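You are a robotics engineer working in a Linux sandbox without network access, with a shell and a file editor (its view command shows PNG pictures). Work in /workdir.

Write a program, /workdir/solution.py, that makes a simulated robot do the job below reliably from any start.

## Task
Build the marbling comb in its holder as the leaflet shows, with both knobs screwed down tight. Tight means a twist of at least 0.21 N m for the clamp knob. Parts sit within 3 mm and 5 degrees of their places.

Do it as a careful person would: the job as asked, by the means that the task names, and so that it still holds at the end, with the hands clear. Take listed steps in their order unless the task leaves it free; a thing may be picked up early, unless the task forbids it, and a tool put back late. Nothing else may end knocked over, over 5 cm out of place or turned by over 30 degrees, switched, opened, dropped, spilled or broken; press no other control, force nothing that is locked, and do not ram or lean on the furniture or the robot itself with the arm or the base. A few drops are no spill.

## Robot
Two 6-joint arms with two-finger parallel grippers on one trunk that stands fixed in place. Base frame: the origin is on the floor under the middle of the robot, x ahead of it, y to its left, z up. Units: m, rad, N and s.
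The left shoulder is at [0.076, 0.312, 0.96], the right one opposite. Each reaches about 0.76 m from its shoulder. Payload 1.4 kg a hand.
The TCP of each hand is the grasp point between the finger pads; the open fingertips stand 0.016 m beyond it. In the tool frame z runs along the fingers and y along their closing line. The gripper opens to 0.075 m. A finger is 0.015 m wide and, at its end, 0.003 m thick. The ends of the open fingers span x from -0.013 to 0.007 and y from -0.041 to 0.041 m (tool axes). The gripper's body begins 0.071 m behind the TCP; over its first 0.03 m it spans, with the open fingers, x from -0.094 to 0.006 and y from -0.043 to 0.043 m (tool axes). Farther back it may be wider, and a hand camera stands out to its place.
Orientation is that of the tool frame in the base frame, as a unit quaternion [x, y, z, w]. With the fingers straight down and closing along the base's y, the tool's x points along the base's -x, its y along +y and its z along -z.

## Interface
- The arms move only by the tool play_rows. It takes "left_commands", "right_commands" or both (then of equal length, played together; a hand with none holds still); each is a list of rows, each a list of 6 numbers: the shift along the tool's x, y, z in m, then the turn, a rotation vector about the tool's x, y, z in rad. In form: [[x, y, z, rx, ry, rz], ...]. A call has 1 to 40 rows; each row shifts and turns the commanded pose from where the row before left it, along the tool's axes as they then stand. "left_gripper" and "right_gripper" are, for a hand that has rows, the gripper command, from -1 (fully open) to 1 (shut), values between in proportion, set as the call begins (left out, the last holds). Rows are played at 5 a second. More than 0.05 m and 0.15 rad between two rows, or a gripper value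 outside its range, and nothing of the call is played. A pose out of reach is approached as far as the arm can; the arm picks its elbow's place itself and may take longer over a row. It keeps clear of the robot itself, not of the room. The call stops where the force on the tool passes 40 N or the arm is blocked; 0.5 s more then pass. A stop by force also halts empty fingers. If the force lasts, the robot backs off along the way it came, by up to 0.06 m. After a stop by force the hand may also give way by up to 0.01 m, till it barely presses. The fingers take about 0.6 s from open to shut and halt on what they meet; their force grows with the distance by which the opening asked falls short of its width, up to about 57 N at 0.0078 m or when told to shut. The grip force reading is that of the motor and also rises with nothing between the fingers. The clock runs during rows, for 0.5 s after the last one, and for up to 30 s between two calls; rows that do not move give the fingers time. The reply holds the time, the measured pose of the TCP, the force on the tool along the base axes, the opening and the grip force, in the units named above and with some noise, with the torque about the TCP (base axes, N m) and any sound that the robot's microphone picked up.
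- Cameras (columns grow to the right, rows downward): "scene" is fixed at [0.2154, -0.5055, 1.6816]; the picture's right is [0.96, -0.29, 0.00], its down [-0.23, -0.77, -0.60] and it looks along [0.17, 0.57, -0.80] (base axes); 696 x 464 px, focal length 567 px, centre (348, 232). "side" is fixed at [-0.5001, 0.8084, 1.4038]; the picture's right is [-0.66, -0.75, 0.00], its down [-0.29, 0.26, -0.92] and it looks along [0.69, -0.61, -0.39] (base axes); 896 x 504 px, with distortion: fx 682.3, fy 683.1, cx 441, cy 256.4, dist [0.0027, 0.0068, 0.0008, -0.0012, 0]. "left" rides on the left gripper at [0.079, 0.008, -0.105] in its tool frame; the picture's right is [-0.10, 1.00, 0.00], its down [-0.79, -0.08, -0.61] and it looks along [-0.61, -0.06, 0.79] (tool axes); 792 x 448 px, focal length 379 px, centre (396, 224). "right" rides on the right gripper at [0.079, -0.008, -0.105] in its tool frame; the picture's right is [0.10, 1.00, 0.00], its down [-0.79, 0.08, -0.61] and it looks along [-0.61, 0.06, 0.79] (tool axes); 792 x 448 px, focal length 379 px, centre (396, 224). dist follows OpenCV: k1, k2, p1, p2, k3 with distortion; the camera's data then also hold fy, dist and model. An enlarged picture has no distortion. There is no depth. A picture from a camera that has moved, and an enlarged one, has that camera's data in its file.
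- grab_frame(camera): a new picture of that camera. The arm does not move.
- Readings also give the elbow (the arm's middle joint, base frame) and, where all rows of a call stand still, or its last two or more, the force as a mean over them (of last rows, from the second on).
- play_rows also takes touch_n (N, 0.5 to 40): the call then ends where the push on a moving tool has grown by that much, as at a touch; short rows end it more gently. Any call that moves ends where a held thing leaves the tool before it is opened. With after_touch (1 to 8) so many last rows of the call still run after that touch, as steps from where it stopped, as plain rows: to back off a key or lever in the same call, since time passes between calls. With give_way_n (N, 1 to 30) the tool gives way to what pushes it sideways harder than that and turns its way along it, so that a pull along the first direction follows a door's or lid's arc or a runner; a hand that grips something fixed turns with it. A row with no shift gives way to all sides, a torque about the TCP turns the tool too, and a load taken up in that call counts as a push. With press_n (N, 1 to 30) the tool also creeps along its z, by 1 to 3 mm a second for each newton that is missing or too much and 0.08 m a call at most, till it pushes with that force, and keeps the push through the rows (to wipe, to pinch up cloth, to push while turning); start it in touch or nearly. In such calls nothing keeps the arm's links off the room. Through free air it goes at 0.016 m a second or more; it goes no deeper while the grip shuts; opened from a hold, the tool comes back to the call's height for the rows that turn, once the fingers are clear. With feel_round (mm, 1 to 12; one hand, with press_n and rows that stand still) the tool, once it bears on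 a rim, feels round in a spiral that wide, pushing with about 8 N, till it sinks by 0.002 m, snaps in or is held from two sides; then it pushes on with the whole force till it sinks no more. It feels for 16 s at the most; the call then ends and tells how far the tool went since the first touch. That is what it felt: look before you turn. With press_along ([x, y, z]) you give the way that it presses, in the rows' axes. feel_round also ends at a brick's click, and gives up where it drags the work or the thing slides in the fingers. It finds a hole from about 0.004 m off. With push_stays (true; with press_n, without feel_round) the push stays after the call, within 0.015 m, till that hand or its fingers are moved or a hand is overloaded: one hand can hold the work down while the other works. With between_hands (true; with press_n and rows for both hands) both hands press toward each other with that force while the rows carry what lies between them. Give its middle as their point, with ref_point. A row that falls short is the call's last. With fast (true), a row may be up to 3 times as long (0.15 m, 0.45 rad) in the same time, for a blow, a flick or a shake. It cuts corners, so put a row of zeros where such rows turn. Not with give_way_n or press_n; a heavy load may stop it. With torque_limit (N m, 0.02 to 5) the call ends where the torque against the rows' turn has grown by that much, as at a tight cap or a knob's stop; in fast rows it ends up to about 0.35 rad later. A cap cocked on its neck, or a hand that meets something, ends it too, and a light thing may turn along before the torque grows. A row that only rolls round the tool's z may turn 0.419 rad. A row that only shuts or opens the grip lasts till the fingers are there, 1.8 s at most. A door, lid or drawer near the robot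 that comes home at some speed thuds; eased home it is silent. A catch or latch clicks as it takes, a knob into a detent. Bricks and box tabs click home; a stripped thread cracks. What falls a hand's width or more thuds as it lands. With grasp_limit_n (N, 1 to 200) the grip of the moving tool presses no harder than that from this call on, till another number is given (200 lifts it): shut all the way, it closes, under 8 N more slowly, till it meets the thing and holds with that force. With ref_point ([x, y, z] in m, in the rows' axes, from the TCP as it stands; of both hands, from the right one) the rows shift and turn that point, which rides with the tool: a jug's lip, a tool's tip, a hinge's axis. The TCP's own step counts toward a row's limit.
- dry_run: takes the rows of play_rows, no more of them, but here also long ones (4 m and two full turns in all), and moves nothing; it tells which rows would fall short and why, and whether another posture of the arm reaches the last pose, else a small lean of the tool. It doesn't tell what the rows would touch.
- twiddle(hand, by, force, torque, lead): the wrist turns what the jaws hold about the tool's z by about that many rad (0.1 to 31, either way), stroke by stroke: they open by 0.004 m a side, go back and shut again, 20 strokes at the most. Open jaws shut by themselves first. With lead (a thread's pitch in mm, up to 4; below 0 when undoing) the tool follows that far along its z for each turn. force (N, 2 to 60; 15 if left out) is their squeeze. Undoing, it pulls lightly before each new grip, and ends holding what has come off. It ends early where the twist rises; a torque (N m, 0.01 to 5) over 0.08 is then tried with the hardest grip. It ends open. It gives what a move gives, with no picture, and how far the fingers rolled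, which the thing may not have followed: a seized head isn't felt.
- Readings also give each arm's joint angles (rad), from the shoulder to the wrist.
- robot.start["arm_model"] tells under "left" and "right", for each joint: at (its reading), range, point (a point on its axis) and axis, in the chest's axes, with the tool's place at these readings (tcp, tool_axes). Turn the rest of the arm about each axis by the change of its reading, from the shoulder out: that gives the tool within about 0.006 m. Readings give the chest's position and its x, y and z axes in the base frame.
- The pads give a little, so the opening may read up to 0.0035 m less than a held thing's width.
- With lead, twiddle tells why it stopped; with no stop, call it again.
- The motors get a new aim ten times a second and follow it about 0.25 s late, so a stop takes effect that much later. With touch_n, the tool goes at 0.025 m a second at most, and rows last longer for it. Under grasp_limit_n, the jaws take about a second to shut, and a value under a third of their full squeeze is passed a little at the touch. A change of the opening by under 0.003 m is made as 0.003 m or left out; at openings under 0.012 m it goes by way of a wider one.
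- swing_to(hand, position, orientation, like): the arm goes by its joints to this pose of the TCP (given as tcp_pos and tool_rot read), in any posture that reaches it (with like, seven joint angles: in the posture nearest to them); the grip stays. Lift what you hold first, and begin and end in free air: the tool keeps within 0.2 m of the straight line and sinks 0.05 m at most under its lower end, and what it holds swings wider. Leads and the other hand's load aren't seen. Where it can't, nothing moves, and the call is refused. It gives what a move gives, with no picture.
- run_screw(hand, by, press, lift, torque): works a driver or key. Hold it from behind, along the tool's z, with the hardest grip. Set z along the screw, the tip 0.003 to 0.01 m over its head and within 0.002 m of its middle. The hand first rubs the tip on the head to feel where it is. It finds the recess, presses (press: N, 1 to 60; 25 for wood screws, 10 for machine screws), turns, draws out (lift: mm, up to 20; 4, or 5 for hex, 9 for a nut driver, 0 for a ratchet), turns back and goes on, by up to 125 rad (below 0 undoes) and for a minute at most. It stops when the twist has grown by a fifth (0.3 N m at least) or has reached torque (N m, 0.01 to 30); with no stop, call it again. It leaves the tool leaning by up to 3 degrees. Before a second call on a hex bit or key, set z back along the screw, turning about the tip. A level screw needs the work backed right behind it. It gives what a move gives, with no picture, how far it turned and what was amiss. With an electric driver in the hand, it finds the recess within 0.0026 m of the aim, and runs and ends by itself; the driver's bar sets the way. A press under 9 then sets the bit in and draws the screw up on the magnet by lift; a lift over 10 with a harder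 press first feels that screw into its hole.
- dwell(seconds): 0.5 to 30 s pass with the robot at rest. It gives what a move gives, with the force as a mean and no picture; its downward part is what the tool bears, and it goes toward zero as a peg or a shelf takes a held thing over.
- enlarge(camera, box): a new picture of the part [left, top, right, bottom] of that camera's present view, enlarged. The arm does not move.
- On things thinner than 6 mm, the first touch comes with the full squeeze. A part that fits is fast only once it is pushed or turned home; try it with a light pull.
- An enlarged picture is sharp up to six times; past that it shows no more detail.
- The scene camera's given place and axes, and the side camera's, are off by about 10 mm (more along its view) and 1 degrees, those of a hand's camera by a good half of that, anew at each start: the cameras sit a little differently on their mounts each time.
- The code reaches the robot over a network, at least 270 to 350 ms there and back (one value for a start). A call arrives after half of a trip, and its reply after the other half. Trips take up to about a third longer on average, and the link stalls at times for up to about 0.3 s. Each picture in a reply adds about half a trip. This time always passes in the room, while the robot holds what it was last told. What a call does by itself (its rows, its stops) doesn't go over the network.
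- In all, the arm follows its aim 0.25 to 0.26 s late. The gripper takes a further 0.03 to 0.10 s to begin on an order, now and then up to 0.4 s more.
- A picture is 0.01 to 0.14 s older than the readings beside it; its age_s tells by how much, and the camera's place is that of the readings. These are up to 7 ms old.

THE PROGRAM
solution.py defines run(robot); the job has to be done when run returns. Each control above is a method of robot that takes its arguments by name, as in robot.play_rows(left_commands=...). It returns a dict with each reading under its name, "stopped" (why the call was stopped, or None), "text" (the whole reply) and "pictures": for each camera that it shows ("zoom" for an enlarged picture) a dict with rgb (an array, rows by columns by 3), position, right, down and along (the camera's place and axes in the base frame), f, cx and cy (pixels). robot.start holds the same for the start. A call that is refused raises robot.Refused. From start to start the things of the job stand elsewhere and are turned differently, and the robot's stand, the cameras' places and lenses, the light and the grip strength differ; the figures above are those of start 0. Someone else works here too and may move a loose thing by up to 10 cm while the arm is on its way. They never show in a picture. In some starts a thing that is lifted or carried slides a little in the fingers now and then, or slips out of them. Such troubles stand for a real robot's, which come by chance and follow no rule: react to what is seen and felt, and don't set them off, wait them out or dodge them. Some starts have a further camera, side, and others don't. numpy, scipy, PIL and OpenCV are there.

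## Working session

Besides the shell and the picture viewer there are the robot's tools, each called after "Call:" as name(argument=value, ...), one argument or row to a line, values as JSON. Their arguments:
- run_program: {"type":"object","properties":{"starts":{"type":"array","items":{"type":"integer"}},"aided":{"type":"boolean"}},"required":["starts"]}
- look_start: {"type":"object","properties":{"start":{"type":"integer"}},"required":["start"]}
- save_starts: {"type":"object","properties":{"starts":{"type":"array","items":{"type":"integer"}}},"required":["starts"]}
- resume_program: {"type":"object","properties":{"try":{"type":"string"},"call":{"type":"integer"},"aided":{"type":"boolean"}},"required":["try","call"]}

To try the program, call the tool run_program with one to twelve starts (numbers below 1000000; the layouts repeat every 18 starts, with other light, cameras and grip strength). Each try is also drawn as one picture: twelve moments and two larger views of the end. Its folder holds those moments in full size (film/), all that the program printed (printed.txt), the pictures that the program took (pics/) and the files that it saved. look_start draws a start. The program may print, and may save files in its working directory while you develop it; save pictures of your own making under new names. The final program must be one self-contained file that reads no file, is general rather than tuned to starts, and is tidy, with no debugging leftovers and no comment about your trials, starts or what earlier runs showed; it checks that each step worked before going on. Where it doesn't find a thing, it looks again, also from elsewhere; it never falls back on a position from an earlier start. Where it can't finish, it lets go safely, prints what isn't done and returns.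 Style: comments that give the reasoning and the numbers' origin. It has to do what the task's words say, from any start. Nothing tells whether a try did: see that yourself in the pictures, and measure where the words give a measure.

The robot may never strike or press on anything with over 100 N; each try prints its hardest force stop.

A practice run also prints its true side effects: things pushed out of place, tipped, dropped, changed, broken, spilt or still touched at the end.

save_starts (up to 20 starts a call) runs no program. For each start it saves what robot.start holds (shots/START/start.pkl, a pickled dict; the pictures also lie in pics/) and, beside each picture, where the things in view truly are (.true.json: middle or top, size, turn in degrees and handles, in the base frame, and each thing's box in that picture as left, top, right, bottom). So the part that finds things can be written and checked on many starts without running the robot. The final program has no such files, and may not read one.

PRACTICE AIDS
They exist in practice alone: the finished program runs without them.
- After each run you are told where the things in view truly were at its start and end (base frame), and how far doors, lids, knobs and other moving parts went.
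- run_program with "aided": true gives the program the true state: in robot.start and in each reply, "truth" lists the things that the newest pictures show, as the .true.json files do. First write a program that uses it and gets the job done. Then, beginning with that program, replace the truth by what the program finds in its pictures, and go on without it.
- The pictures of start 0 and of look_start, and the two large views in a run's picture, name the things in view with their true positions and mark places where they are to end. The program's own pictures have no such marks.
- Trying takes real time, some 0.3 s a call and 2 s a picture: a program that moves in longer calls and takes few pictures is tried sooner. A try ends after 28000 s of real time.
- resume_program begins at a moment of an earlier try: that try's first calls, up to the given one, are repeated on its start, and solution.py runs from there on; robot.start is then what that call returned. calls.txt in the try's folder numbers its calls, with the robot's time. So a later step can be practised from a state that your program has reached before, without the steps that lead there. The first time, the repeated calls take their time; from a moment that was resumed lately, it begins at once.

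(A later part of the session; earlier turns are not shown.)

```bash
cd /workdir; cat src/55_raking.py src/90_run.py
```

```text
# ---------------------------------------------------------------- raking
# No grip reaches a part that lies behind the holder or more than about 0.64 m from an arm. The clamp bar does,
# held by the end of its handle and hung upright from a level hand. Its lower end is called the blade here; the
# blade's frame has its origin in the middle of the near lower edge, x pointing away from the hand and z up.

BLADE = grid((0, CLAMP_THICKNESS), np.linspace(-22, 22, 7), (0, 30, 60, 90)) * MM
Stroke = collections.namedtuple("Stroke", "score tool travel lift end")  # end: where the part should then be


def hung(holds):
    """The tool's pose in the blade's frame, with the end of the bar that is on the camera's side downward."""
    upright = np.array([[0, 0, -1], [1, 0, 0], [0, -1, 0]]) @ about(2, np.pi * (holds.R[0, 1] < 0))
    return Pose(STRIP_END * MM * UP, upright) @ holds.inv


def girth(shape):
    return 16 * MM if shape is KNOB else shape.head + MM


class Fetcher(Handler):
    """Gets parts into a hand from wherever they lie."""

    def toil(self, thing):
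        """A function that tells how far a part would have to be raked from given points to where it is easily taken."""
        xs, ys = np.arange(0.3, 0.9, 0.01), np.arange(-0.62, 0.62, 0.01)
        cells = grid(xs, ys, [self.table + 4 * MM])
        free = np.min([other.distance(cells) for other in self.things([thing])], 0)
        free = np.minimum(free, TABLE_SIDE - 0.04 - np.abs((self.holder.pose.inv @ cells)[:, 1]))
        toil = np.full(len(cells), 9.0)
        for arm in self.arms.values():
            out = (cells - arm.base)[:, :2]
            due = np.flatnonzero((norm(out) < 0.6) & (free > 0.03) & (norm(cells - thing.pose.p) < 0.4))
            tools = Pose(cells[due] + 0.014 * UP, hand_turn(bearing(out[due]), 40 * DEG))
            due = due[self.clearance(arm, tools, 0.04, [thing]) > 3 * MM]
            toil[due] = np.minimum(toil[due], 2 * (norm(out[due]) - 0.45).clip(0))  # the nearer, the more grips there are
        toll = 0.01 * np.interp(free - girth(thing.shape), (-0.012, 0, 0.015), (20, 2.5, 1))
        toil, toll = (v.reshape(len(xs), -1) for v in (toil, toll))
        for _ in range(60):
            straight, slanting = (cv2.erode(toil, cv2.getStructuringElement(kind, (3, 3))) for kind in (cv2.MORPH_CROSS, cv2.MORPH_RECT))
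            toil = np.minimum(toil, np.minimum(straight + toll, slanting + 1.41 * toll))
        return lambda points: map_coordinates(toil, (points[:, :2] - [xs[0], ys[0]]).T / 0.01, order=1, mode="nearest")

    def stroke(self, arm, holds, thing, toil, count=40000):
        """The best of many random strokes, with either face of the blade, or None."""
        low, high = (5, 13) if thing.shape is KNOB else (4, 7)  # mm: the blade must meet a head about its middle
        yaw, slant, lean, roll, aside, height, gap, length = RANDOM.uniform(
            [-2, -0.35, -0.2, -0.16, -0.012, low * MM, 0.008, 0.015], [2, 0.35, 0.1, 0.16, 0.012, high * MM, 0.04, 0.09], (count, 8)).T
        pushing = RANDOM.random(count) < 0.25
        way = about(2, yaw + slant + np.pi * ~pushing)[..., 0]
        lead = (girth(thing.shape) + gap) / np.cos(slant)
        touch = np.r_[thing.pose.p[:2], self.table] - way * lead[:, None] + np.outer(height, UP)
        blades = level(touch, yaw) @ Pose(R=about(1, lean) @ about(0, roll)) @ Pose(np.c_[-CLAMP_THICKNESS * MM * pushing, aside, 0 * aside])
        travel, ends = way * (lead - girth(thing.shape) + length)[:, None], thing.pose.p + way * length[:, None]
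        tools = blades @ hung(holds)
        leeway = np.minimum(arm.leeway(tools), arm.leeway(tools + travel))
        # Any stroke has some worth, as it turns a part that lies awkwardly.
        worth = (toil(thing.pose.p[None]) - toil(ends) + 0.01).clip(0) * (leeway / 0.15).clip(0, 1)
        worth *= 1 - 1.5 * slant ** 2 - 1500 * aside ** 2 - 6 * roll ** 2 - 2 * lean ** 2
        due = np.argsort(-worth)[:4000]
        due = due[worth[due] > 0]
        points, others = blades[due] @ BLADE, [other for other in self.things([thing]) if other.shape is not CLAMP]
        others = [other for other in others if other.distance(thing.pose.p[None])[0] < 0.16]
        gaps = np.minimum(points[..., 2].min(-1) - self.table + MM, thing.distance(points).min(-1) - 2 * MM)
        for share in (0, 0.25, 0.5, 0.75, 1):
            on = np.flatnonzero(gaps > 3 * MM)
            path = np.r_[thing.pose.p[:2], self.table + 4 * MM] + share * (ends[due[on]] - thing.pose.p)
            for other in others:
                gaps[on] = np.minimum(gaps[on], other.distance(points[on] + share * travel[due[on], None]).min(-1))
                closest = min(girth(thing.shape) + 2 * MM, other.distance(np.r_[thing.pose.p[:2], self.table + 4 * MM][None])[0] - MM)
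                gaps[on] *= other.distance(path) > closest
        worth = worth[due] * ((gaps - 3 * MM) / (4 * MM)).clip(0, 1)
        load, without = Thing(CLAMP, holds), [thing] + [other for other in self.loose if other.shape is CLAMP]
        for best in np.argsort(-worth)[:min(30, np.sum(worth > 0))]:
            tool, lifts = tools[due[best]], np.array([0.035, 0.06, 0.09, 0.125])
            along = tool + np.outer((0, 0.5, 1), travel[due[best]])
            if self.clearance(arm, along, HANDLE_WIDTH * MM, without, load).min() > 2 * MM:
                # It comes straight down, and goes straight up again, from where it is well clear of all.
                above = along[::2][None] + lifts[:, None, None] * UP
                gaps = np.array([self.clearance(arm, poses, HANDLE_WIDTH * MM, without, load).min() for poses in above])
                gaps = np.minimum(gaps, 0.018) * (arm.leeway(above).min(-1) > 0.02) * np.cumprod(gaps > 2 * MM)
                if gaps.max() > 0:
                    return Stroke(worth[best], tool, travel[due[best]], lifts[gaps.argmax()], ends[due[best]])
        return None

    def raking(self, thing, toil):
        """For each arm and grip on the clamp bar: how well it rakes a part."""
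        grips = GRIPS[CLAMP]
        scores = self.movable(self.find(CLAMP)) * [hung(holds).p[2] > 0.22 and holds.inv.R[2, 2] < -0.98 for holds in grips.poses]
        for arm, score in zip(self.arms.values(), scores):
            if score.any():
                stroke = self.stroke(arm, grips.poses[score.argmax()], thing, toil)
                score *= min(1, 10 * stroke.score) if stroke else 0
        return scores

    def rake(self, thing, onward):
        """Rakes a part, stroke by stroke, until it can be taken well."""
        toil = self.toil(thing)
        arm = self.fetch(self.find(CLAMP), self.raking(thing, toil))
        for _ in range(10):
            stroke = self.stroke(arm, arm.load.pose, thing, toil)
            if stroke is None:
                break
            blade = hung(arm.load.pose).inv.p
            note("STROKE", arm.side, round(stroke.score, 3), (self.holder.pose.inv @ stroke.tool @ blade / MM + 71 * UP).round(), (stroke.travel / MM).round(), round(bearing(stroke.tool.R[:, 2]) / DEG), stroke.lift)  # DEV
            self.descend(arm, stroke.tool, None, blade, 2 * MM, stroke.lift)
            arm.shift(stroke.travel, pace=0.15, hold=2, touch_n=10)
            note("raked", ((arm.pose @ blade - stroke.tool @ blade - stroke.travel) / MM).round(1))  # DEV
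            arm.shift(-5 * MM * unit(stroke.travel), hold=1)
            arm.rise(stroke.lift, pace=0.3)
            arm.check_load()
            thing.pose = thing.pose + (stroke.end - thing.pose.p) / 2
            self.inspect(arm, thing, arm.pose, arm.opening, norm(stroke.end - thing.pose.p) + 0.02)
            plan = self.plan(thing, onward)
            if plan and plan.score > 0.3:
                break
        self.put_away(arm)

    def fetch(self, thing, onward):
        """Gets a part into a hand, in a way that `onward` scores well. Returns the arm."""
        may_rake = thing.shape in LYING and any(other.shape is CLAMP for other in self.loose)
        for _ in range(6):
            plan = self.plan(thing, onward)
            if plan:
                self.inspect(plan.arm, thing, plan.tool, plan.width + PLAY)
            else:
                self.inspect(self.nearest(thing), thing)
            plan = self.plan(thing, onward)
            if may_rake and not (plan and plan.score > 0.15):
                may_rake = False
                self.rake(thing, onward)
                continue
            if plan is None:
                raise Trouble(f"a {thing.shape.name} is out of reach")
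            note("PLAN", thing.shape.name, plan.arm.side, round(plan.score, 2), plan.grip.inv.p / MM, (turn_vector(plan.grip.R) / DEG).round(), plan.stop and plan.stop.p)  # DEV
            self.take(thing, plan)
            if plan.stop is None:
                return plan.arm
            thing = self.set_down(plan.arm, plan.stop)
        raise Trouble(f"a {thing.shape.name} does not stay as it is set down")


def run(robot):
    _ONLINE[0], robot = True, Counting(robot)  # DEV
    builder = Builder(robot)
    left = builder.build()
    builder.empty_hands()
    for arm in list(builder.at_work):
        builder.park(arm)
    print("Not fitted: " + ", ".join(left) if left else "The comb is built and both knobs are tight.")
```

```bash
cd /workdir; sed -n 1,215p src/60_building.py
```

```text
# ---------------------------------------------------------------- fitting the parts

RELEASE = 11 * MM  # a pin or peg is let go this far above its seat, where the fingers are well clear of the bar
CORK_TOP = HEAD + CORK_THICKNESS
CLAMP_TOP = CORK_TOP + CLAMP_THICKNESS
# Each part's place in the pin bar's frame, in the leaflet's order, each row from right to left.
PLACES = ([(shape, (x, y, HEAD / 2)) for shape, holes in ((THICK, THICK_HOLES), (THIN, THIN_HOLES), (PEG, PEG_HOLES)) for x, y, _ in holes]
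          + [(CORK, (0, 0, CORK_TOP)), (CLAMP, (0, 0, CLAMP_TOP))] + [(KNOB, (0, s * STUD_Y, CLAMP_TOP + 12)) for s in (-1, 1)])
FLAT = np.pi / 4  # from one flat of a knob to the next
TIGHT = 0.45  # N m
LIGHT_GRIP, FIRM_GRIP = 10, 35  # N


class Builder(Fetcher):
    """Fits the parts. The soft joints make each small move half a millimetre wrong, so all fits end by touch.

    A place is a thing at the pose where it belongs; it is in `fitted` once the part is there.
    """

    def fetch_for(self, place, goals, lift):
        """Gets the small part that is due, from the right, into a hand. Returns the arm and the best of the goal poses."""
        parts = sorted((thing for thing in self.loose if thing.shape is place.shape), key=lambda thing: thing.pose.p[1])
        onward = self.fitting(self.find(place.shape), goals, lift)
        parts = [part for part in parts if part.pose.p[1] < parts[0].pose.p[1] + 0.15]
        arm = self.fetch(max(parts, key=lambda part: (self.plan(part, onward, 0) or [0])[0]), onward)
        score, tools = self.rate(arm, arm.load.pose[None], goals, 1.0, np.array([arm.width + PLAY - 2 * MM]), lift)
        if score[0] == 0:
            raise Trouble(f"a {place.shape.name} sits badly in the fingers")
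        return arm, tools[0] @ arm.load.pose

    def sight_bar(self, views, bar, point, others):
        """The pin bar's pose as the views show it round a point, with the heads that sit in it."""
        heads = [Rod(t.shape.head / MM, (0, HEAD - 0.8), (self.holder.pose.inv @ t.pose.p)[:2] / MM, step=1.5)
                 for t in self.fitted if t.shape in (THICK, THIN, PEG)]
        strips = [t.at(bar @ self.holder.pose.inv @ t.pose) for t in self.fitted if t.shape in THICKNESS]
        comb = Thing(Shape("comb", BAR.solids + heads), bar)
        fit = locate(views, comb, [1.2 * MM] * 3 + [0.2 * DEG] * 3, others + strips, point, tries=5)
        note("bar", round(fit.share, 2), fit.count, ((fit.pose @ (bar.inv @ point) - point) / MM).round(1), (fit.pose.minus(bar)[3:] / DEG).round(1))  # DEV
        for view in views:  # DEV
            keep(view, *others, Thing(BAR, fit.pose))  # DEV
        return fit.pose if fit.share > 0.65 and fit.count >= 20 else bar

    def sight_part(self, arm, bar, spread):
        """Measures the held pin, peg or knob and the bar under it in one picture. Returns the bar's pose."""
        arm.check_load()
        tip = arm.load.shape.tip
        view = arm.look(arm.held().pose @ (0.6 * tip), 0.15)
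        held = arm.held()
        for doubt in (spread, 2.5, 5):  # it may have slid in the fingers
            fit = locate([view], held, doubt * in_own_axes(held.pose, [1.3, 0.8, 1.3, 0.8, 2.5, 0]), [Thing(BAR, bar + -2.5 * MM * UP)], by_colour=False)
            note("in hand", round(fit.share, 2), fit.count, (turn_vector((held.pose.inv @ fit.pose).R) / DEG).round(1), "tip", ((held.pose.inv @ fit.pose @ tip - tip) / MM).round(1))  # DEV
            if fit.share > 0.76:
                arm.load.pose, held.pose = arm.pose.inv @ fit.pose, fit.pose
                return self.sight_bar([view], bar, held.pose @ tip, [held])
        keep(view, held.at(fit.pose))  # DEV
        raise Trouble(f"a {held.shape.name} is not in the hand as it should be")

    def sight_strip(self, arm, bar, spread):
        """Measures the held strip and the bar under it with the other hand's camera. Returns the bar's pose."""
        arm.check_load()
        views = self.stud_views(self.other(arm))
        held, hand = arm.held(), Thing(HAND, arm.pose)
        for doubt in (spread, 3, 5):
            fit = locate(views, held, doubt * in_own_axes(held.pose, [1.5, 1.5, 0.7, 0.4, 0.7, 0.7]), [hand], by_colour=False, tries=6)
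            note("in hand", round(fit.share, 2), fit.count, ((held.pose.inv @ fit.pose).minus(Pose()) / UNITS).round(1))  # DEV
            if fit.share > 0.72:
                arm.load.pose, held.pose = arm.pose.inv @ fit.pose, fit.pose
                break
        return self.sight_bar(views, bar, bar.p, [held, hand])

    def stud_views(self, arm):
        return [arm.look(stud - 0.012 * UP, 0.17) for stud in self.holder.pose @ STUD_TOPS]

    def confirm(self, place, views):
        """Checks that a part which has been let go has dropped into its place."""
        fit = locate(views, place, [MM, MM, 3 * MM, 0.5 * DEG, DEG, 0.2 * DEG], self.things(), by_colour=place.shape not in THICKNESS, tries=3)
        note("seated", place.shape.name, round(fit.share, 2), fit.count, (fit.pose.minus(place.pose) / UNITS).round(1))  # DEV
        for view in views:  # DEV
            keep(view, place.at(fit.pose))  # DEV
        if fit.share < 0.7 or norm(fit.pose.p - place.pose.p) > 2.5 * MM:
            raise Trouble(f"a {place.shape.name} does not seem to sit in its place")
        self.fitted.append(place)

    # ------------------------------------------------------------ pins and pegs

    def insert(self, place):
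        """Sets a pin or peg into its hole in the bar."""
        if place in self.fitted:
            return
        bar, length = self.holder.pose, norm(place.shape.tip) - HEAD / 2 * MM
        hole = bar.inv @ place.pose.p * [1, 1, 0]
        arm, goal = self.fetch_for(place, level(place.pose.p + RELEASE * UP, HEADINGS), length - 5 * MM)
        pin = arm.load

        def tool(height):  # with the tip that far over the hole
            return bar @ level(hole + height * UP - pin.shape.tip, goal.yaw - bar.yaw) @ pin.pose.inv

        def tip():
            return bar.inv @ arm.held().pose @ pin.shape.tip - hole

        self.go(arm, tool(8 * MM), hold=2)
        for _ in range(5):
            bar = self.sight_part(arm, bar, 1)
            for _ in range(3):
                arm.settle(tool(2.5 * MM), pin.pose @ pin.shape.tip, (0.5 * MM, 1.5 * MM), 5)
                bar = self.sight_part(arm, bar, 0.7)
                note("off", (tip() / MM).round(1))  # DEV
                if norm(tip()[:2]) < 0.7 * MM:
                    break
            arm.line(arm.aim_for(tool(-8 * MM)), pace=0.07, hold=1)
            note("in", (tip() / MM).round(1))  # DEV
            if -4.5 * MM < tip()[2] < -2.5 * MM:  # the point rubs on the rim
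                arm.line(arm.aim + -4 * MM * UP, pace=0.07, hold=1)
            for _ in range(3):
                if tip()[2] < -4.5 * MM:
                    break
                # The tip stands on the bar, which tells its range from the camera. Draw it across the hole.
                bar = self.sight_part(arm, bar, 1)
                sight = bar.inv @ (arm.pose @ arm.mount.p) - hole - tip()
                miss = tip() - sight * np.clip(tip()[2] / sight[2], -0.02, 0.02)
                arm.line(arm.aim + bar.R @ (-(miss + 1.5 * MM * unit(miss)) * [1, 1, 0]), pace=0.02, hold=2)
                note("drawn", (miss / MM).round(1), (tip() / MM).round(1))  # DEV
            if tip()[2] < -4.5 * MM:
                bar = self.sight_part(arm, bar, 1)  # the pin may as well have tipped in the fingers
                note("seen", (tip() / MM).round(1))  # DEV
                if tip()[2] < -3 * MM and norm(tip()[:2]) < 3 * MM:
                    break
            arm.line(arm.command(tool(7 * MM)), pace=0.2, hold=2)
        else:
            raise Trouble(f"a {pin.shape.name} does not enter its hole")
        arm.line(arm.aim_for(tool(RELEASE - length)), pace=0.15, hold=1, touch_n=15)
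        note("down", (tip() / MM).round(1))  # DEV
        self.let_go(arm, 0.025)
        self.confirm(place, [arm.look(place.pose.p, 0.1)])

    # ------------------------------------------------------------ strips

    def lower_over(self, arm, studs, over, depth, sight):
        """Lowers the held part over studs till they are `depth` deep in it.

        `over` is its pose in the bar's frame with the underside level with their tops; `sight` measures it and the bar.
        """
        part, bar, holes = arm.load, self.holder.pose, over.inv @ studs
        turns = np.arange(1, 40) * np.pi / 4
        spiral = 3.3 * MM * np.sin(turns / 10)[:, None] * about(2, turns)[..., 0]  # out and back in, five times round

        def tool(height):
            return bar @ (over + height * UP) @ part.pose.inv

        def offsets():
            return bar.inv @ arm.held().pose @ holes - studs

        for _ in range(5):
            bar = sight(arm, bar, 1.5)
            for _ in range(3):
                arm.settle(tool(3 * MM), part.pose @ holes.mean(0), (0.5 * MM, 1.5 * MM), 4)
                bar = sight(arm, bar, 0.7)
                note("off", (offsets() / MM).round(1).tolist())  # DEV
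                if norm(offsets()[:, :2]).max() < 0.8 * MM:
                    break
            arm.line(arm.aim_for(tool(-9 * MM)), pace=0.07, hold=1)
            for rub in range(3):
                if rub:
                    arm.play(arm.aim + spiral, hold=1)
                bar = sight(arm, bar, 1)
                note("on", rub, (offsets() / MM).round(1).tolist(), arm.force)  # DEV
                if offsets()[:, 2].max() < -depth and norm(offsets()[:, :2]).max() < 3 * MM:
                    return
            arm.line(arm.command(tool(8 * MM)), pace=0.2, hold=2)
        raise Trouble(f"a {part.shape.name} does not go over its stud")

    def fetch_strip(self, strip, goal):
        """Gets a strip into a hand that can bring it to the goal. Returns the arm.

        No arm reaches the holder with a hand that points down, as it must to take a strip off the rack.
        So the other hand takes it over, by its faces.
        """
        edges, faces = GRIPS[strip.shape], FACE_GRIPS[strip.shape]
        scores = {arm: self.rate(self.other(arm), faces.poses, goal[None], faces.fit[:, None], faces.width + PLAY, 0.015, [strip])[0]
                  for arm in self.arms.values()}

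        def pairs(giver, holds):
            return scores[giver] * (SIDE[giver.side] * (holds.inv.p[..., 1, None] - faces.poses.inv.p[:, 1]) > HANDS_APART)

        onward = np.array([pairs(arm, edges.poses).max(1) * edges.firm for arm in scores])
        if strip.shape is CORK and (self.plan(strip, onward, 0) or [0])[0] < 0.15:  # the clamp bar lies too close to it
            self.put_away(self.fetch(self.find(CLAMP), self.movable(self.find(CLAMP))))
        giver = self.fetch(strip, onward)
        best = pairs(giver, giver.load.pose).argmax()
        note("face", faces.poses.inv.p[best] / MM, round(bearing(faces.poses.inv.R[best][:, 2]) / DEG), faces.poses.inv.R[best][2, 1].round(), scores[giver][best].round(2))  # DEV
        return self.hand_over(giver, faces.poses[best], faces.width[best])

    def lay(self, place):
        """Lays a strip over the studs, while the other hand's camera watches."""
        if place in self.fitted:
            return
        bar, over = self.holder.pose, Pose((STUD_HEIGHT * MM + THICKNESS[place.shape]) * UP)
        arm = self.fetch_strip(self.find(place.shape), bar @ over + -7 * MM * UP)
        helper = self.other(arm)
        self.go(arm, bar @ over @ arm.load.pose.inv + 10 * MM * UP, pace=0.6, hold=2)
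        self.at_work.add(helper)
        points = bar @ (STUD_TOPS[:, None] + np.array([(-4, 0, -15), (0, 0, 23), (-22, 40, 23), (22, -40, 23)]) * MM).reshape(-1, 3)
        self.go(helper, self.viewpoint(helper, points, 0.0), 0.0, hold=2)
        self.lower_over(arm, STUD_TOPS, over, 3 * MM, self.sight_strip)
        # The strip rides down on the lower finger, and the arm springs up by some 4 mm when rid of the clamp bar.
        arm.play([], arm.width + (24 if place.shape is CLAMP else 16) * MM, hold=4)
        arm.load = None
        arm.line(arm.aim @ Pose(-0.055 * UP), pace=0.3, hold=1)
        self.confirm(place, self.stud_views(helper))
        self.park(helper)

    # ------------------------------------------------------------ knobs
```

```bash
cd /workdir; sed -n 216,410p src/60_building.py
```

```text
    def bring_knobs_near(self):
        """Sets far knobs down within easy reach, while the clamp bar is still there to rake them."""
        for knob in [thing for thing in self.loose if thing.shape is KNOB]:
            onward = self.movable(knob)
            if norm((knob.pose.p - self.nearest(knob).base)[:2]) > 0.56 or (self.plan(knob, onward, 0) or [0])[0] < 0.5:
                self.put_away(self.fetch(knob, onward))

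    def screw_on(self, place):
        """Sets a knob on its stud, over which it drops by 6 mm before its thread bites, and screws it down."""
        stud = STUD_TOPS[norm(self.holder.pose @ STUD_TOPS - place.pose.p).argmin()]
        if place not in self.fitted:
            arm, goal = self.fetch_for(place, level(self.holder.pose @ (stud - KNOB.tip - 5 * MM * UP), HEADINGS), 0.015)
            self.go(arm, (goal + 13 * MM * UP) @ arm.load.pose.inv, hold=2)
            self.lower_over(arm, stud[None], self.holder.pose.inv @ goal + 5 * MM * UP, 4 * MM, self.sight_part)
            place.pose = level(np.r_[place.pose.p[:2], arm.held().pose.p[2]], arm.held().pose.yaw)
            self.let_go(arm)
            self.fitted.append(place)
            checkpoint(self, f"on{int(stud[1] > 0)}")  # DEV
        self.tighten(place)

    def turning_room(self, knob):
        """The arm and grip with which a hand swings farthest round a knob on its stud, and its least and greatest heading."""
        options = []
        for arm, tilt in itertools.product(self.arms.values(), np.arange(35, 81, 5) * DEG):
            grip = Pose(7 * MM * UP, hand_turn(0, tilt).T) @ Pose(-3 * MM * UP)  # a little high, for the fingers to clear the clamp bar
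            headings = bearing(knob.pose.p - arm.base) + np.arange(-100, 101, 5) * DEG
            tools = level(knob.pose.p, headings) @ grip.inv
            free = np.minimum(arm.leeway(tools + -7 * MM * UP), arm.leeway(tools + 12 * MM * UP)) > 0.07
            if free.any():
                low = tools[free] + (self.holder.pose.p[2] + (CLAMP_TOP + 12) * MM - knob.pose.p[2]) * UP
                free[free] = self.clearance(arm, low, 0.042, [knob]) > 2 * MM
            for run in np.split(np.arange(len(free)), np.flatnonzero(np.diff(free)) + 1):
                first, last = headings[run[[0, -1]]]
                if free[run[0]] and last - first > FLAT:
                    flats = int((last - first - 0.01) / FLAT)
                    spare = (last - first - flats * FLAT) / 2
                    worth = flats + min(spare, 0.1) - 0.3 * abs(tilt - 45 * DEG)
                    options.append((worth, arm, grip, first + 0.7 * spare, last - 0.7 * spare))
        if not options:
            raise Trouble("no hand can turn a knob")
        return max(options, key=lambda option: option[0])[1:]

    def sight_knob(self, arm, knob):
        """Measures how high a knob stands on its stud and how it is turned."""
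        view, others = arm.look(knob.pose.p, 0.15), self.things([knob])
        fits = [locate([view], knob.at(knob.pose @ level((0, 0, 0), yaw)), [MM, MM, 2 * MM, DEG, DEG, 6 * DEG], others, by_colour=False, tries=4)
                for yaw in (0, FLAT / 2)]
        fit = max(fits, key=lambda fit: fit.score)
        note("knob", round(fit.share, 2), fit.count, (self.holder.pose.inv @ fit.pose.p / MM).round(1), round(wrap(fit.pose.yaw - knob.pose.yaw, FLAT) / DEG, 1))  # DEV
        keep(view, knob.at(fit.pose))  # DEV
        if fit.share < 0.7:
            raise Trouble("a knob is not seen on its stud")
        knob.pose = level(np.r_[knob.pose.p[:2], fit.pose.p[2]], fit.pose.yaw)

    def tighten(self, knob):
        """Screws a knob down. The hand is tilted, so it can't roll: it swings round the stud, stroke by stroke."""
        arm, grip, least, most = self.turning_room(knob)
        note("ROOM", arm.side, round(np.arccos(-grip.R[2, 2]) / DEG), round(least / DEG), round(most / DEG))  # DEV

        def tool(heading):
            return level(knob.pose.p, heading) @ grip.inv

        def arc(first, last, drop=0.0):
            return [arm.command(tool(heading) + -drop * UP) for heading in np.linspace(first, last, int(abs(last - first) / 0.13) + 2)]

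        def heading():
            return (arm.pose @ grip).yaw

        self.go(arm, tool((least + most) / 2) + 12 * MM * UP, 0.042, hold=2)
        self.sight_knob(arm, knob)
        for stroke in range(60):
            first = most - (most - knob.pose.yaw) % FLAT
            arm.play([arm.aim] * 3 + arc(heading(), first), 0.042, hold=2)
            if stroke % 6 == 5:
                self.sight_knob(arm, knob)
            arm.settle(tool(first), grip.p, (1.5 * MM, 2 * MM), 2)
            self.grasp(arm, KNOB, 0.031, LIGHT_GRIP)
            stopped = arm.play(arc(first, least, 1.5 * MM), hold=2, torque_limit=0.12)
            note("stroke", stroke, round((first - heading()) / DEG, 1), round((heading() - least) / DEG, 1), round(arm.opening / MM, 1), arm.force, arm.torque, stopped)  # DEV
            if stopped or arm.torque[2] > 0.15 or heading() - least > 4 * DEG:
                checkpoint(self, f"snug{int(knob.pose.p[1] > self.holder.pose.p[1])}")  # DEV
                arm.play([], 0.0, hold=3, grasp_limit_n=FIRM_GRIP)
                aim = heading()
                while aim > least and arm.torque[2] < TIGHT:
                    aim -= 1.5 * DEG
                    arm.play([arm.command(tool(aim))], hold=3)
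                    note("twist", round((first - heading()) / DEG, 1), round((heading() - aim) / DEG, 1), round(arm.opening / MM, 1), arm.force, arm.torque)  # DEV
                if arm.torque[2] >= TIGHT:
                    break
            knob.pose = level(knob.pose.p, heading())
        else:
            raise Trouble("a knob does not come tight")
        knob.pose = level(knob.pose.p, heading())
        arm.play([arm.command(tool(heading()))], hold=2)
        arm.play([], 0.042, hold=3)
        arm.rise(0.012, hold=1)
        self.sight_knob(arm, knob)
        arm.rise(0.02)
        if (self.holder.pose.inv @ knob.pose.p)[2] > (CLAMP_TOP + 12 + 3) * MM:
            raise Trouble("a knob has jammed above the clamp bar")

    # ------------------------------------------------------------ when a step has not worked

    def press(self, point, depth):
        """Presses a point down with the tips of the closed fingers."""
        arm = min(self.arms.values(), key=lambda arm: norm(point - arm.base))
        heading, tilt = grid(np.arange(-40, 41, 20), np.arange(20, 71, 10)).T * DEG
        tools = Pose(point + 4 * MM * UP, hand_turn(bearing(point - arm.base) + heading, tilt)) @ Pose(np.array([-6, 0, -15]) * MM)
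        score = self.reach(arm, tools, 0.03) * self.room(arm, tools, np.zeros(len(tilt)), 0.03) * (1 - 0.2 * tilt)
        self.descend(arm, tools[score.argmax()], 0.0)
        arm.shift(-(depth + 0.012) * UP, pace=0.2, hold=1, touch_n=8)
        arm.line(arm.command(tools[score.argmax()] + 0.02 * UP), pace=0.4)

    def review(self, place):
        """Looks whether a part has got to its place after all, and presses it home if it stands high."""
        self.fitted = [thing for thing in self.fitted if thing is not place]
        tops = grid([0], (-110, 110), [0]) * MM if place.shape in THICKNESS else HEAD / 2 * MM * UP[None]
        for _ in range(3):
            seen = place.at(place.pose)
            try:
                self.inspect(self.nearest(place), seen, high=True)
            except Trouble:
                return
            errors = seen.pose @ tops - place.pose @ tops
            if norm(errors[:, :2]).max() > 4 * MM or errors[:, 2].min() < -7 * MM:
                return
            if place.shape is KNOB:
                place.pose = level(np.r_[place.pose.p[:2], seen.pose.p[2]], seen.pose.yaw)
            if place.shape is KNOB or errors[:, 2].max() < 2.5 * MM:
                self.fitted.append(place)
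                return
            self.press((seen.pose @ tops)[errors[:, 2].argmax()], errors[:, 2].max())
        raise Trouble(f"a {place.shape.name} does not go home")

    def empty_hands(self):
        """Draws the hands up from where they are and sets down what they hold."""
        for arm in sorted(self.at_work, key=lambda arm: arm.load is not None):
            with contextlib.suppress(Trouble):
                arm.check_load()
            if not arm.load and arm.reply[arm.side + "_grip_force"] > 3:
                arm.play([], arm.opening + PLAY, hold=3)
            arm.rise(0.055, pace=0.3, hold=1)
            if arm.load:
                self.put_away(arm)
            elif len(self.at_work) > 1:
                self.park(arm)

    def recover(self, place=None):
        """Empties the hands and finds anew where everything is."""
        spots = [(arm, arm.pose.p * [1, 1, 0] + self.table * UP) for arm in self.at_work]
        self.empty_hands()
        if place:
            self.review(place)
        if place not in self.fitted:
            views = [view for arm, spot_ in spots for view in self.sweep(arm, 2, spot_)]
            for arm in sorted(self.arms.values(), key=lambda arm: arm not in self.at_work):
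                views += self.sweep(arm, 4)
            self.find_things(views)

    def persist(self, step, *place):
        """Does a step, and after a trouble looks round and does it again."""
        for attempt in range(6):
            try:
                if attempt:
                    self.recover(*place)
                return step(*place)
            except Trouble as trouble:
                note("TROUBLE", trouble)  # DEV
                print(f"Trouble: {trouble}.")
        raise Trouble("it has failed six times")

    # ------------------------------------------------------------ the job

    def build(self):
        """Builds the comb. Returns the names of the parts that are not fitted."""
        self.find_things(self.survey())
        checkpoint(self, "survey")  # DEV
        for done, (shape, at) in enumerate(PLACES):
            step = self.screw_on if shape is KNOB else self.lay if shape in THICKNESS else self.insert
            note("STEP", done, shape.name, self.arms["left"].reply["clock"], self.arms["right"].reply["clock"])  # DEV
            try:
                if shape is CORK:
                    self.persist(self.bring_knobs_near)
                    checkpoint(self, "near")  # DEV
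                self.persist(step, Thing(shape, self.holder.pose @ Pose(np.array(at) * MM)))
                checkpoint(self, f"done{done}")  # DEV
            except Trouble:
                return [shape.name for shape, _ in PLACES[done:]]
        return []
```

```bash
cd /workdir; cat src/20_vision.py; cat dev/all.sh; cat dev/sv.py | head -60; cat build.py
```

```text
# ---------------------------------------------------------------- pictures

class View:
    """A picture with the pose of its camera (x to the right, y down, z along the view)."""

    def __init__(self, picture, pose=None, white=None):
        self.rgb, self.f = picture["rgb"], picture["f"]
        self.centre = np.array([picture["cx"], picture["cy"]]) - 0.5
        self.size = np.array(self.rgb.shape[1::-1])
        axes = np.column_stack([picture["right"], picture["down"], picture["along"]])
        self.pose = pose or Pose(picture["position"], turn(turn_vector(axes)))
        self.covered = np.zeros(self.rgb.shape[:2], bool)
        self.white = self.find_white() if white is None else white
        self.layers = {}

    def find_white(self):
        """The colour of the bright, neutral surfaces: it takes out exposure and colour cast."""
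        pixels = self.rgb[:self.size[1] * 6 // 10:4, ::4].reshape(-1, 3) + 4.0
        neutral = np.abs(np.diff(np.log(pixels))).max(1) < 0.2
        neutral &= pixels[:, 1] > 0.5 * np.percentile(pixels[:, 1], 80)
        return np.median(pixels[neutral] if neutral.any() else pixels, 0)

    def project(self, points):
        local = self.pose.inv @ points
        return self.centre + self.f * local[..., :2] / np.maximum(local[..., 2:], MM)

    def ray(self, pixels):
        flat = (np.asarray(pixels, float) - self.centre) / self.f
        return np.concatenate([flat, np.ones_like(flat[..., :1])], -1) @ self.pose.R.T

    def on_level(self, pixels, height):
        ray = self.ray(pixels)
        return self.pose.p + ray * (height - self.pose.p[2]) / np.minimum(ray[..., 2:], -1e-3)

    def shows(self, pixels, margin=2):
        """Whether pixels lie in the picture and are not behind the fingers."""
        inside = np.all((pixels >= margin) & (pixels <= self.size - 1 - margin), -1)
        at = np.where(inside[..., None], pixels + 0.5, 0).astype(int)
        return inside & ~self.covered[at[..., 1], at[..., 0]]

    def layer(self, name):
        """The smoothed picture ("rgb"), its "tint", the way its "edges" run, or its match with a named colour."""
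        if name not in self.layers:
            if name == "rgb":
                image = cv2.GaussianBlur(self.rgb.astype(np.float32), (0, 0), 0.7)
            elif name == "tint":
                red, green, blue = np.moveaxis(np.log((self.layer("rgb") + 4) / self.white), -1, 0)
                image = np.dstack([red - green, green - blue, green])
            elif name == "edges":  # doubled angles, so that blurring keeps lines and cancels speckle
                dx, dy = (cv2.Sobel(np.sqrt(self.layer("rgb")), -1, *order) for order in ((1, 0), (0, 1)))
                strength = (dx * dx + dy * dy).sum(-1, keepdims=True)
                image = np.dstack([(dx * dx - dy * dy).sum(-1), 2 * (dx * dy).sum(-1)]) / (strength + 6)
                image = 2 * cv2.GaussianBlur(image, (0, 0), 2.5)
            elif name.startswith("not "):
                image = 1 - self.layer(name[4:])
            else:
                tint, spread = COLOURS[name]
                image = np.exp(-0.5 * (((self.layer("tint") - tint) / spread) ** 2).sum(-1) ** 2 / 4)
            self.layers[name] = image.astype(np.float32)
        return self.layers[name]

    def sample(self, name, pixels):
        image, flat = self.layer(name), np.asarray(pixels, np.float32).reshape(-1, 2)
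        rows = np.resize(flat, (len(flat) // 1000 + 1, 1000, 2))  # cv2.remap takes no long rows
        values = cv2.remap(image, rows, None, cv2.INTER_LINEAR, borderMode=cv2.BORDER_REPLICATE)
        return values.reshape((-1,) + image.shape[2:])[:len(flat)].reshape(np.shape(pixels)[:-1] + image.shape[2:])


def outline(view, thing, others=()):
    """Points and tangents, in the thing's frame, of those of its edges that the view shows."""
    eye = thing.pose.inv @ view.pose.p
    points, tangents = map(np.concatenate, zip(*[edge for solid in thing.shape.solids for edge in solid.edges(eye)]))
    placed = thing.pose @ points
    seen = view.shows(view.project(placed), 3) & ~thing.hides(view.pose.p, placed, -0.3 * MM)
    for other in others:
        seen[seen] = ~other.hides(view.pose.p, placed[seen])
    return points[seen], tangents[seen]


def find_edges(view, points, tangents, reach):
    """Across each outline point: its normal, and the place and strength of up to three steps in colour."""
    pixels = view.project(points)
    along = unit(view.project(points + 1e-4 * tangents) - pixels)
    normals = np.c_[-along[:, 1], along[:, 0]]
    steps = np.arange(-reach - 1.5, reach + 1.6, 0.5)
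    scan = pixels[:, None] + steps[:, None] * normals[:, None]
    colours = sum(view.sample("rgb", scan + k * along[:, None]) for k in (-1, 0, 1)) / 3
    slope = norm(colours[:, 2:] - colours[:, :-2])
    before, here, after = slope[:, :-2], slope[:, 1:-1], slope[:, 2:]
    peak = (here >= before) & (here > after) & (here > np.maximum(2.5, 0.2 * slope.max(1, keepdims=True)))
    places = steps[2:-2] + 0.25 * (before - after) / np.minimum(before - 2 * here + after, -1e-6)
    best = np.argsort(-(peak * np.sqrt(here) * np.exp(-0.5 * (places / reach) ** 2)), 1)[:, :3]
    places, strengths = (np.take_along_axis(v, best, 1) for v in (places, here * peak))
    return normals, (pixels * normals).sum(1)[:, None] + places, strengths


Fit = collections.namedtuple("Fit", "pose share count score information")


def as_root(spread):
    return np.diag(spread) if np.ndim(spread) == 1 else spread


def track(views, thing, spread, reaches=(6, 4, 2.5), others=(), pivot=None, start=None):
    """Pulls a thing's outline onto the edges in the views, beginning at `start` or at its own pose.

    `spread` is how far its own pose may be off (shift and turn round `pivot`, base axes; six standard
    deviations or a root of their covariance), and `reaches` how many pixels to search in each round.
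    The fit tells what share and count of the outline's points then lie on an edge.
    """
    slack = max(1.0, views[0].f / 950)  # in a much enlarged picture, the models' own errors exceed a pixel
    root = as_root(spread)
    pose, stiffness = start or thing.pose, np.linalg.inv(root @ root.T)
    pivot = np.zeros(3) if pivot is None else thing.pose.inv @ pivot
    for reach in reaches:
        scans = []
        for view in views:
            points, tangents = outline(view, thing.at(pose), others)
            if len(points):
                scans.append((view, points) + find_edges(view, pose @ points, tangents @ pose.R.T, reach * slack))
        for step in range(1, 6):
            width, centre = slack * max(0.9, reach * 0.55 ** step), pose @ pivot
            drift = np.r_[centre - thing.pose @ pivot, pose.minus(thing.pose)[3:]]
            information, pull, misses = stiffness.copy(), -stiffness @ drift, [[np.inf]]
            for view, points, normals, places, strengths in scans:
                placed = pose @ points
                local = view.pose.inv @ placed
                gaps = places - (view.project(placed) * normals).sum(1)[:, None]
                weights = np.minimum(strengths / 12, 1) / (1 + (gaps / width) ** 2) ** 2
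                pick = np.arange(len(gaps)), weights.argmax(1)
                across = np.c_[normals, -(normals * local[:, :2]).sum(1) / local[:, 2]] * view.f / local[:, 2:]
                across = across @ view.pose.R.T
                J = np.c_[across, np.cross(placed - centre, across)]
                weighted = J.T * weights[pick] / width ** 2
                information += weighted @ J
                pull += weighted @ gaps[pick]
                misses.append(np.where(strengths[pick] > 0, np.abs(gaps[pick]) / slack, np.inf))
            change = np.linalg.solve(information, pull)
            pose = pose.turned(change[3:], centre) + change[:3]
    misses = np.concatenate(misses)
    score = np.mean(1 / (1 + misses ** 2)) - 0.003 * drift @ stiffness @ drift
    return Fit(pose, np.mean(misses < 1.2), np.sum(misses < 1.2), score, information)


def polish(views, thing, spread, others, pivot, start, tries=10):
    """Tracks, then tries again from shaken poses: the few edges that tell a thing's range are easily mistaken."""
    root = as_root(spread)
    best = track(views, thing, root, (6, 4, 2.5), others, pivot, start)
    for _ in range(tries):
        shake = np.linalg.inv(best.information / 12 ** 2 + np.linalg.inv(root @ root.T))
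        change = np.linalg.cholesky(shake) @ RANDOM.normal(size=6)
        start = best.pose.turned(change[3:], best.pose @ (thing.pose.inv @ pivot)) + change[:3]
        best = max(best, track(views, thing, root, (4, 2.5), others, pivot, start), key=lambda fit: fit.score)
    return best


def colour_match(view, poses, patches, unseen=0.3):
    """For a stack of poses of a thing: how well its patches show their colours."""
    total = 0
    for colour, points in patches:
        pixels = view.project(poses @ points)
        total = total + np.where(view.shows(pixels), view.sample(colour, pixels), unseen).mean(-1)
    return total / len(patches)


def locate(views, thing, spread, others=(), pivot=None, by_colour=True, tries=10):
    """Finds a thing that may be too far off for tracking: by its colours, then by the run of its edges."""
    root, pivot, patches = as_root(spread), thing.pose.p if pivot is None else pivot, by_colour and thing.shape.patches

    def poses(x):
        change = x @ root.T
        return thing.pose.turned(change[..., 3:], pivot) + change[..., :3]

    def colours(x):
        return np.mean([colour_match(view, poses(x), patches) for view in views], 0) if patches else 0

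    start = anneal(colours, [3] * 6, rounds=3)[0] if patches else np.zeros(6)
    probes = []
    for view in views:
        points, tangents = outline(view, thing.at(poses(start)), others)
        if len(points) > 10:
            pixels = view.project(poses(start) @ points)
            along = unit(view.project(poses(start) @ (points + 1e-4 * tangents)) - pixels)
            share = np.minimum(norm(np.diff(pixels, axis=0, append=pixels[-1:])), 6) ** 2
            pick = RANDOM.choice(len(points), 160 // len(views), p=share / share.sum())
            x, y = along[pick].T
            probes.append((view, points[pick], np.c_[y * y - x * x, -2 * x * y]))

    def score(x):
        total = colours(start + x) - 0.003 * ((start + x) ** 2).sum(-1)
        for view, points, ways in probes:
            pixels = view.project(poses(start + x) @ points)
            total += ((view.sample("edges", pixels) * ways).sum(-1).clip(0) * view.shows(pixels)).mean(-1) / len(probes)
        return total

    change, _ = anneal(score, [1.5 if patches else 3] * 6, 1500, 8)
    return polish(views, thing, 1.5 * root, others, pivot, poses(start + change), tries)


class Scan:
    """Level maps of where a colour shows in all views at once: a thing stands out only at its own height."""

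    STEP, CORNER, CELLS = 2 * MM, np.array([0.05, -0.8]), (500, 800)

    def __init__(self, views, screens):
        self.views, self.maps, self.masks = views, {}, []
        for view in views:
            hidden = view.covered.astype(np.uint8)
            for points in screens:
                ahead = points[(view.pose.inv @ points)[:, 2] > 0.02]
                if len(ahead):
                    cv2.fillConvexPoly(hidden, cv2.convexHull(view.project(ahead).round().astype(np.int32)), 1)
            self.masks.append(1 - hidden.astype(np.float32))

    def map(self, colour, height):
        key = colour, round(height / (4 * MM))
        if colour.startswith("not "):
            return 1 - self.map(colour[4:], height)
        if key not in self.maps:
            total, weight = np.zeros((2,) + self.CELLS, np.float32)
            rows, columns = np.indices(self.CELLS, np.float32, sparse=True)
            for view, mask in zip(self.views, self.masks):
                lens = np.array([[view.f, 0, view.centre[0]], [0, view.f, view.centre[1]], [0, 0, 1]])
                corner = np.r_[self.CORNER, key[1] * 4 * MM] - view.pose.p
                H = lens @ view.pose.R.T @ np.column_stack([(0, self.STEP, 0), (self.STEP, 0, 0), corner])
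                seen, match = (cv2.warpPerspective(image, H, self.CELLS[::-1], flags=cv2.WARP_INVERSE_MAP | cv2.INTER_LINEAR)
                               for image in (mask, view.layer(colour)))
                depth = H[2, 0] * columns + H[2, 1] * rows + H[2, 2]
                seen *= (depth > 0.05) * 0.3 / np.maximum(depth, 0.2)  # a view from 0.3 m counts as one
                total += seen * match
                weight += seen
            self.maps[key] = (total / (weight + 0.4)).ravel()
        return self.maps[key]

    def search(self, shape, rests, least, taken=()):
        """Yields (score, thing), best first, for a shape in any of the resting poses shifted over the table."""
        found = []
        for rest in rests:
            inner = np.zeros(self.CELLS, bool)
            inner[100:-100, 100:-100] = True
            if len(shape.skin) > 500:  # large things can do with a coarser grid
                inner[::2] = inner[:, ::2] = False
            cells = np.flatnonzero(inner.ravel() & (self.map(shape.patches[0][0], rest.p[2]) > 0.3))
            score = 1
            for colour, points in shape.patches:
                placed = rest @ points
                shifts = (placed[:, :2] / self.STEP).round().astype(int) @ [self.CELLS[1], 1]
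                maps = {z: self.map(colour, z) for z in set(placed[:, 2].round(3))}
                score = score * np.mean([maps[z][cells + k] for k, z in zip(shifts, placed[:, 2].round(3))], 0)
            found += [(score[k], cells[k], rest) for k in np.flatnonzero(score > least)]
        found.sort(key=lambda entry: -entry[0])
        poses = Pose(np.array([np.r_[self.CORNER + self.STEP * np.array(divmod(cell, self.CELLS[1])), rest.p[2]]
                               for _, cell, rest in found]).reshape(-1, 3), np.array([rest.R for *_, rest in found]).reshape(-1, 3, 3))
        cores = poses @ shape.patches[0][1][::len(shape.patches[0][1]) // 20 + 1]
        free = np.ones(len(found), bool)
        while True:
            for thing in taken:  # no two things share their colour's patch
                free[free] = (thing.distance(cores[free]) < 6 * MM).mean(-1) < 0.15
            if not free.any():
                return
            taken = [Thing(shape, poses[free.argmax()])]
            yield found[free.argmax()][0], taken[0]
#!/bin/bash
cd /workdir/dev; (OMP_NUM_THREADS=1 python $1 0 1 2 3 4 5 6 7 8 > o1.txt 2>&1 &  OMP_NUM_THREADS=1 python $1 9 10 11 12 13 14 15 16 17 > o2.txt 2>&1; wait); cat o1.txt o2.txt
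from common import *
import sys,time
from sol import *
def mkview(rgb,pose,f=379.3,cx=396,cy=224,white=None):
    return View(dict(rgb=rgb,f=f,cx=cx,cy=cy,right=[1,0,0],down=[0,1,0],along=[0,0,1],position=[0,0,0]),pose,white)
def survey(s):
    d=pickle.load(open(glob.glob(f'/workdir/runs/00[89]_start{s}/survey.pkl')[0],'rb')); V=[]
    for r in d['views']:
        v=mkview(r['rgb'],Pose(r['p'],r['R'])); v.covered=np.unpackbits(r['covered']).reshape(448,792)>0; v.side=r['side']; V.append(v)
    return level(d['x'][:3],d['x'][3]),V
def top(V,z,x0=0.25,x1=0.85,y0=-0.55,y1=0.55,res=0.002):
    xs=np.arange(x1,x0,-res); ys=np.arange(y1,y0,-res); X=grid(xs,ys,[z]); C=[]; W=[]
    for v in V:
        uv=v.project(X); ok=v.shows(uv); c=v.sample('rgb',uv)/v.white*190; d=X-v.pose.p
        C.append(c); W.append(ok*(np.abs(d[:,2])/norm(d))**8/norm(d)**2)
    C=np.array(C); W=np.array(W); W=(W/(W.max(0)+1e-12))**6
    return np.clip((C*W[...,None]).sum(0)/(W.sum(0)[:,None]+1e-9),0,255).astype(np.uint8).reshape(len(xs),len(ys),3)
def dots(v,things,scale=1,others=(),im=None):
    im=cv2.resize(np.clip((v.rgb/255.)**.75*255,0,255).astype(np.uint8),None,fx=scale,fy=scale,interpolation=cv2.INTER_CUBIC) if im is None else im
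    for t in things:
        P,T=outline(v,t,others)
        for uv in v.project(t.pose@P): cv2.circle(im,tuple(int(round(x)) for x in ((uv+0.5)*scale-0.5)*8),5,(0,255,0),-1,cv2.LINE_AA,3)
    return im
def crop(v,things,X,w,size=(390,300)):
    k=size[0]/(v.f*w/norm(X-v.pose.p)); c=v.project(X); M=np.array([[k,0,size[0]/2-k*c[0]],[0,k,size[1]/2-k*c[1]]])
    im=cv2.warpAffine(np.clip((v.rgb/255.)**.7*255,0,255).astype(np.uint8),M,size,flags=cv2.INTER_CUBIC)
    for t in things:
        P,T=outline(v,t)
        for uv in v.project(t.pose@P): cv2.circle(im,tuple(int(round(x)) for x in (M@np.r_[uv,1])*8),6,(0,255,0),-1,cv2.LINE_AA,3)
    return im
def zooms(path):
    d=pickle.load(open(path,'rb')); V=[]
    for r in d['views']:
        v=mkview(r['rgb'],Pose(r['p'],r['R']),r['f'],*(r['c']+.5),white=r['white']); h,w=r['rgb'].shape[:2]; v.covered=np.unpackbits(r['covered'])[:h*w].reshape(h,w)>0; v.side=r['side']; V.append(v)
    return level(d['x'][:3],d['x'][3]),V
def shapefit(views,make,x0,sig,pose,spread,reaches=(10,6,4,3,3),others=(),free=0.0006):
    """make(x)->solids ; joint fit of shape, pose and a small per-view image shift"""
    x=np.array(x0,float); n=len(x); sig=np.array(sig,float); spread=np.array(spread,float); y=np.zeros(6); sh=np.zeros((len(views),2))
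    def P(y): return pose.turned(y[3:],pose.p)+y[:3]
    for reach in reaches:
        th=Thing(Shape('',make(x)),P(y)); rows=[]
        for k,v in enumerate(views):
            eye=th.pose.inv@v.pose.p; sl=max(1,v.f/379/2.5)
            def pts(x): return [np.concatenate(c) for c in zip(*[e for s in make(x) for e in s.edges(eye)])]
            p,t=pts(x); W=th.pose@p; seen=v.shows(v.project(W),3)&~th.hides(v.pose.p,W,-0.3*MM)
            for o in others: seen&=~o.hides(v.pose.p,W)
            if seen.sum()<10: continue
            c0=v.centre.copy(); v.centre=c0+sh[k]
            nrm,pl,st=find_edges(v,W[seen],t[seen]@th.pose.R.T,reach*sl); f0=(v.project(W[seen])*nrm).sum(1); J=np.zeros((seen.sum(),n+6+2*len(views)))
            for i in range(n):
                for e in (1e-4,-1e-4):
                    q=pts(x+e*np.eye(n)[i])[0]
                    if len(q)==len(p): J[:,i]=((v.project(th.pose@q[seen])*nrm).sum(1)-f0)/e; break
            for i in range(6): J[:,n+i]=((v.project(P(y+1e-6*np.eye(6)[i])@p[seen])*nrm).sum(1)-f0)/1e-6
            J[:,n+6+2*k:n+8+2*k]=nrm; v.centre=c0
            rows.append((J/sl,(pl-f0[:,None])/sl,st))
        J,G,S=map(np.concatenate,zip(*rows)); d=np.zeros(J.shape[1])
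        s=np.r_[sig,spread,np.repeat([free*v.f/norm(v.pose.p-pose.p) for v in views],2)]; cur=np.r_[x-x0,y,sh.ravel()]
        for it in range(1,8):
            w_=max(.8,reach*.6**it); g=G-(J@d)[:,None]; W=np.minimum(S/12,1)/(1+(g/w_)**2)**2; pk=np.arange(len(g)),W.argmax(1)
"""build.py [extra.py] -> solution.py and dev/sol.py ; build.py final -> stripped"""
import sys, glob
files=sorted(glob.glob('/workdir/src/[0-9]*.py'))
args=sys.argv[1:]
text=''.join(open(f).read() for f in files)
open('/workdir/dev/sol.py','w').write(text)
if args==['final']:
    text=''.join(l for l in text.splitlines(True) if not l.rstrip().endswith('# DEV'))
elif args==['lib']: sys.exit()
else:
    import base64,pickle
    for a in args:
        if a.endswith('.pkl'): text+=f'\nSTATE=_pickle.loads(__import__("base64").b64decode({base64.b64encode(open(a,"rb").read())!r}))\n'; print('resume at call',pickle.load(open(a,'rb'))['calls'])
        else: text+='\n'+open(a).read()
open('/workdir/solution.py','w').write(text)
```

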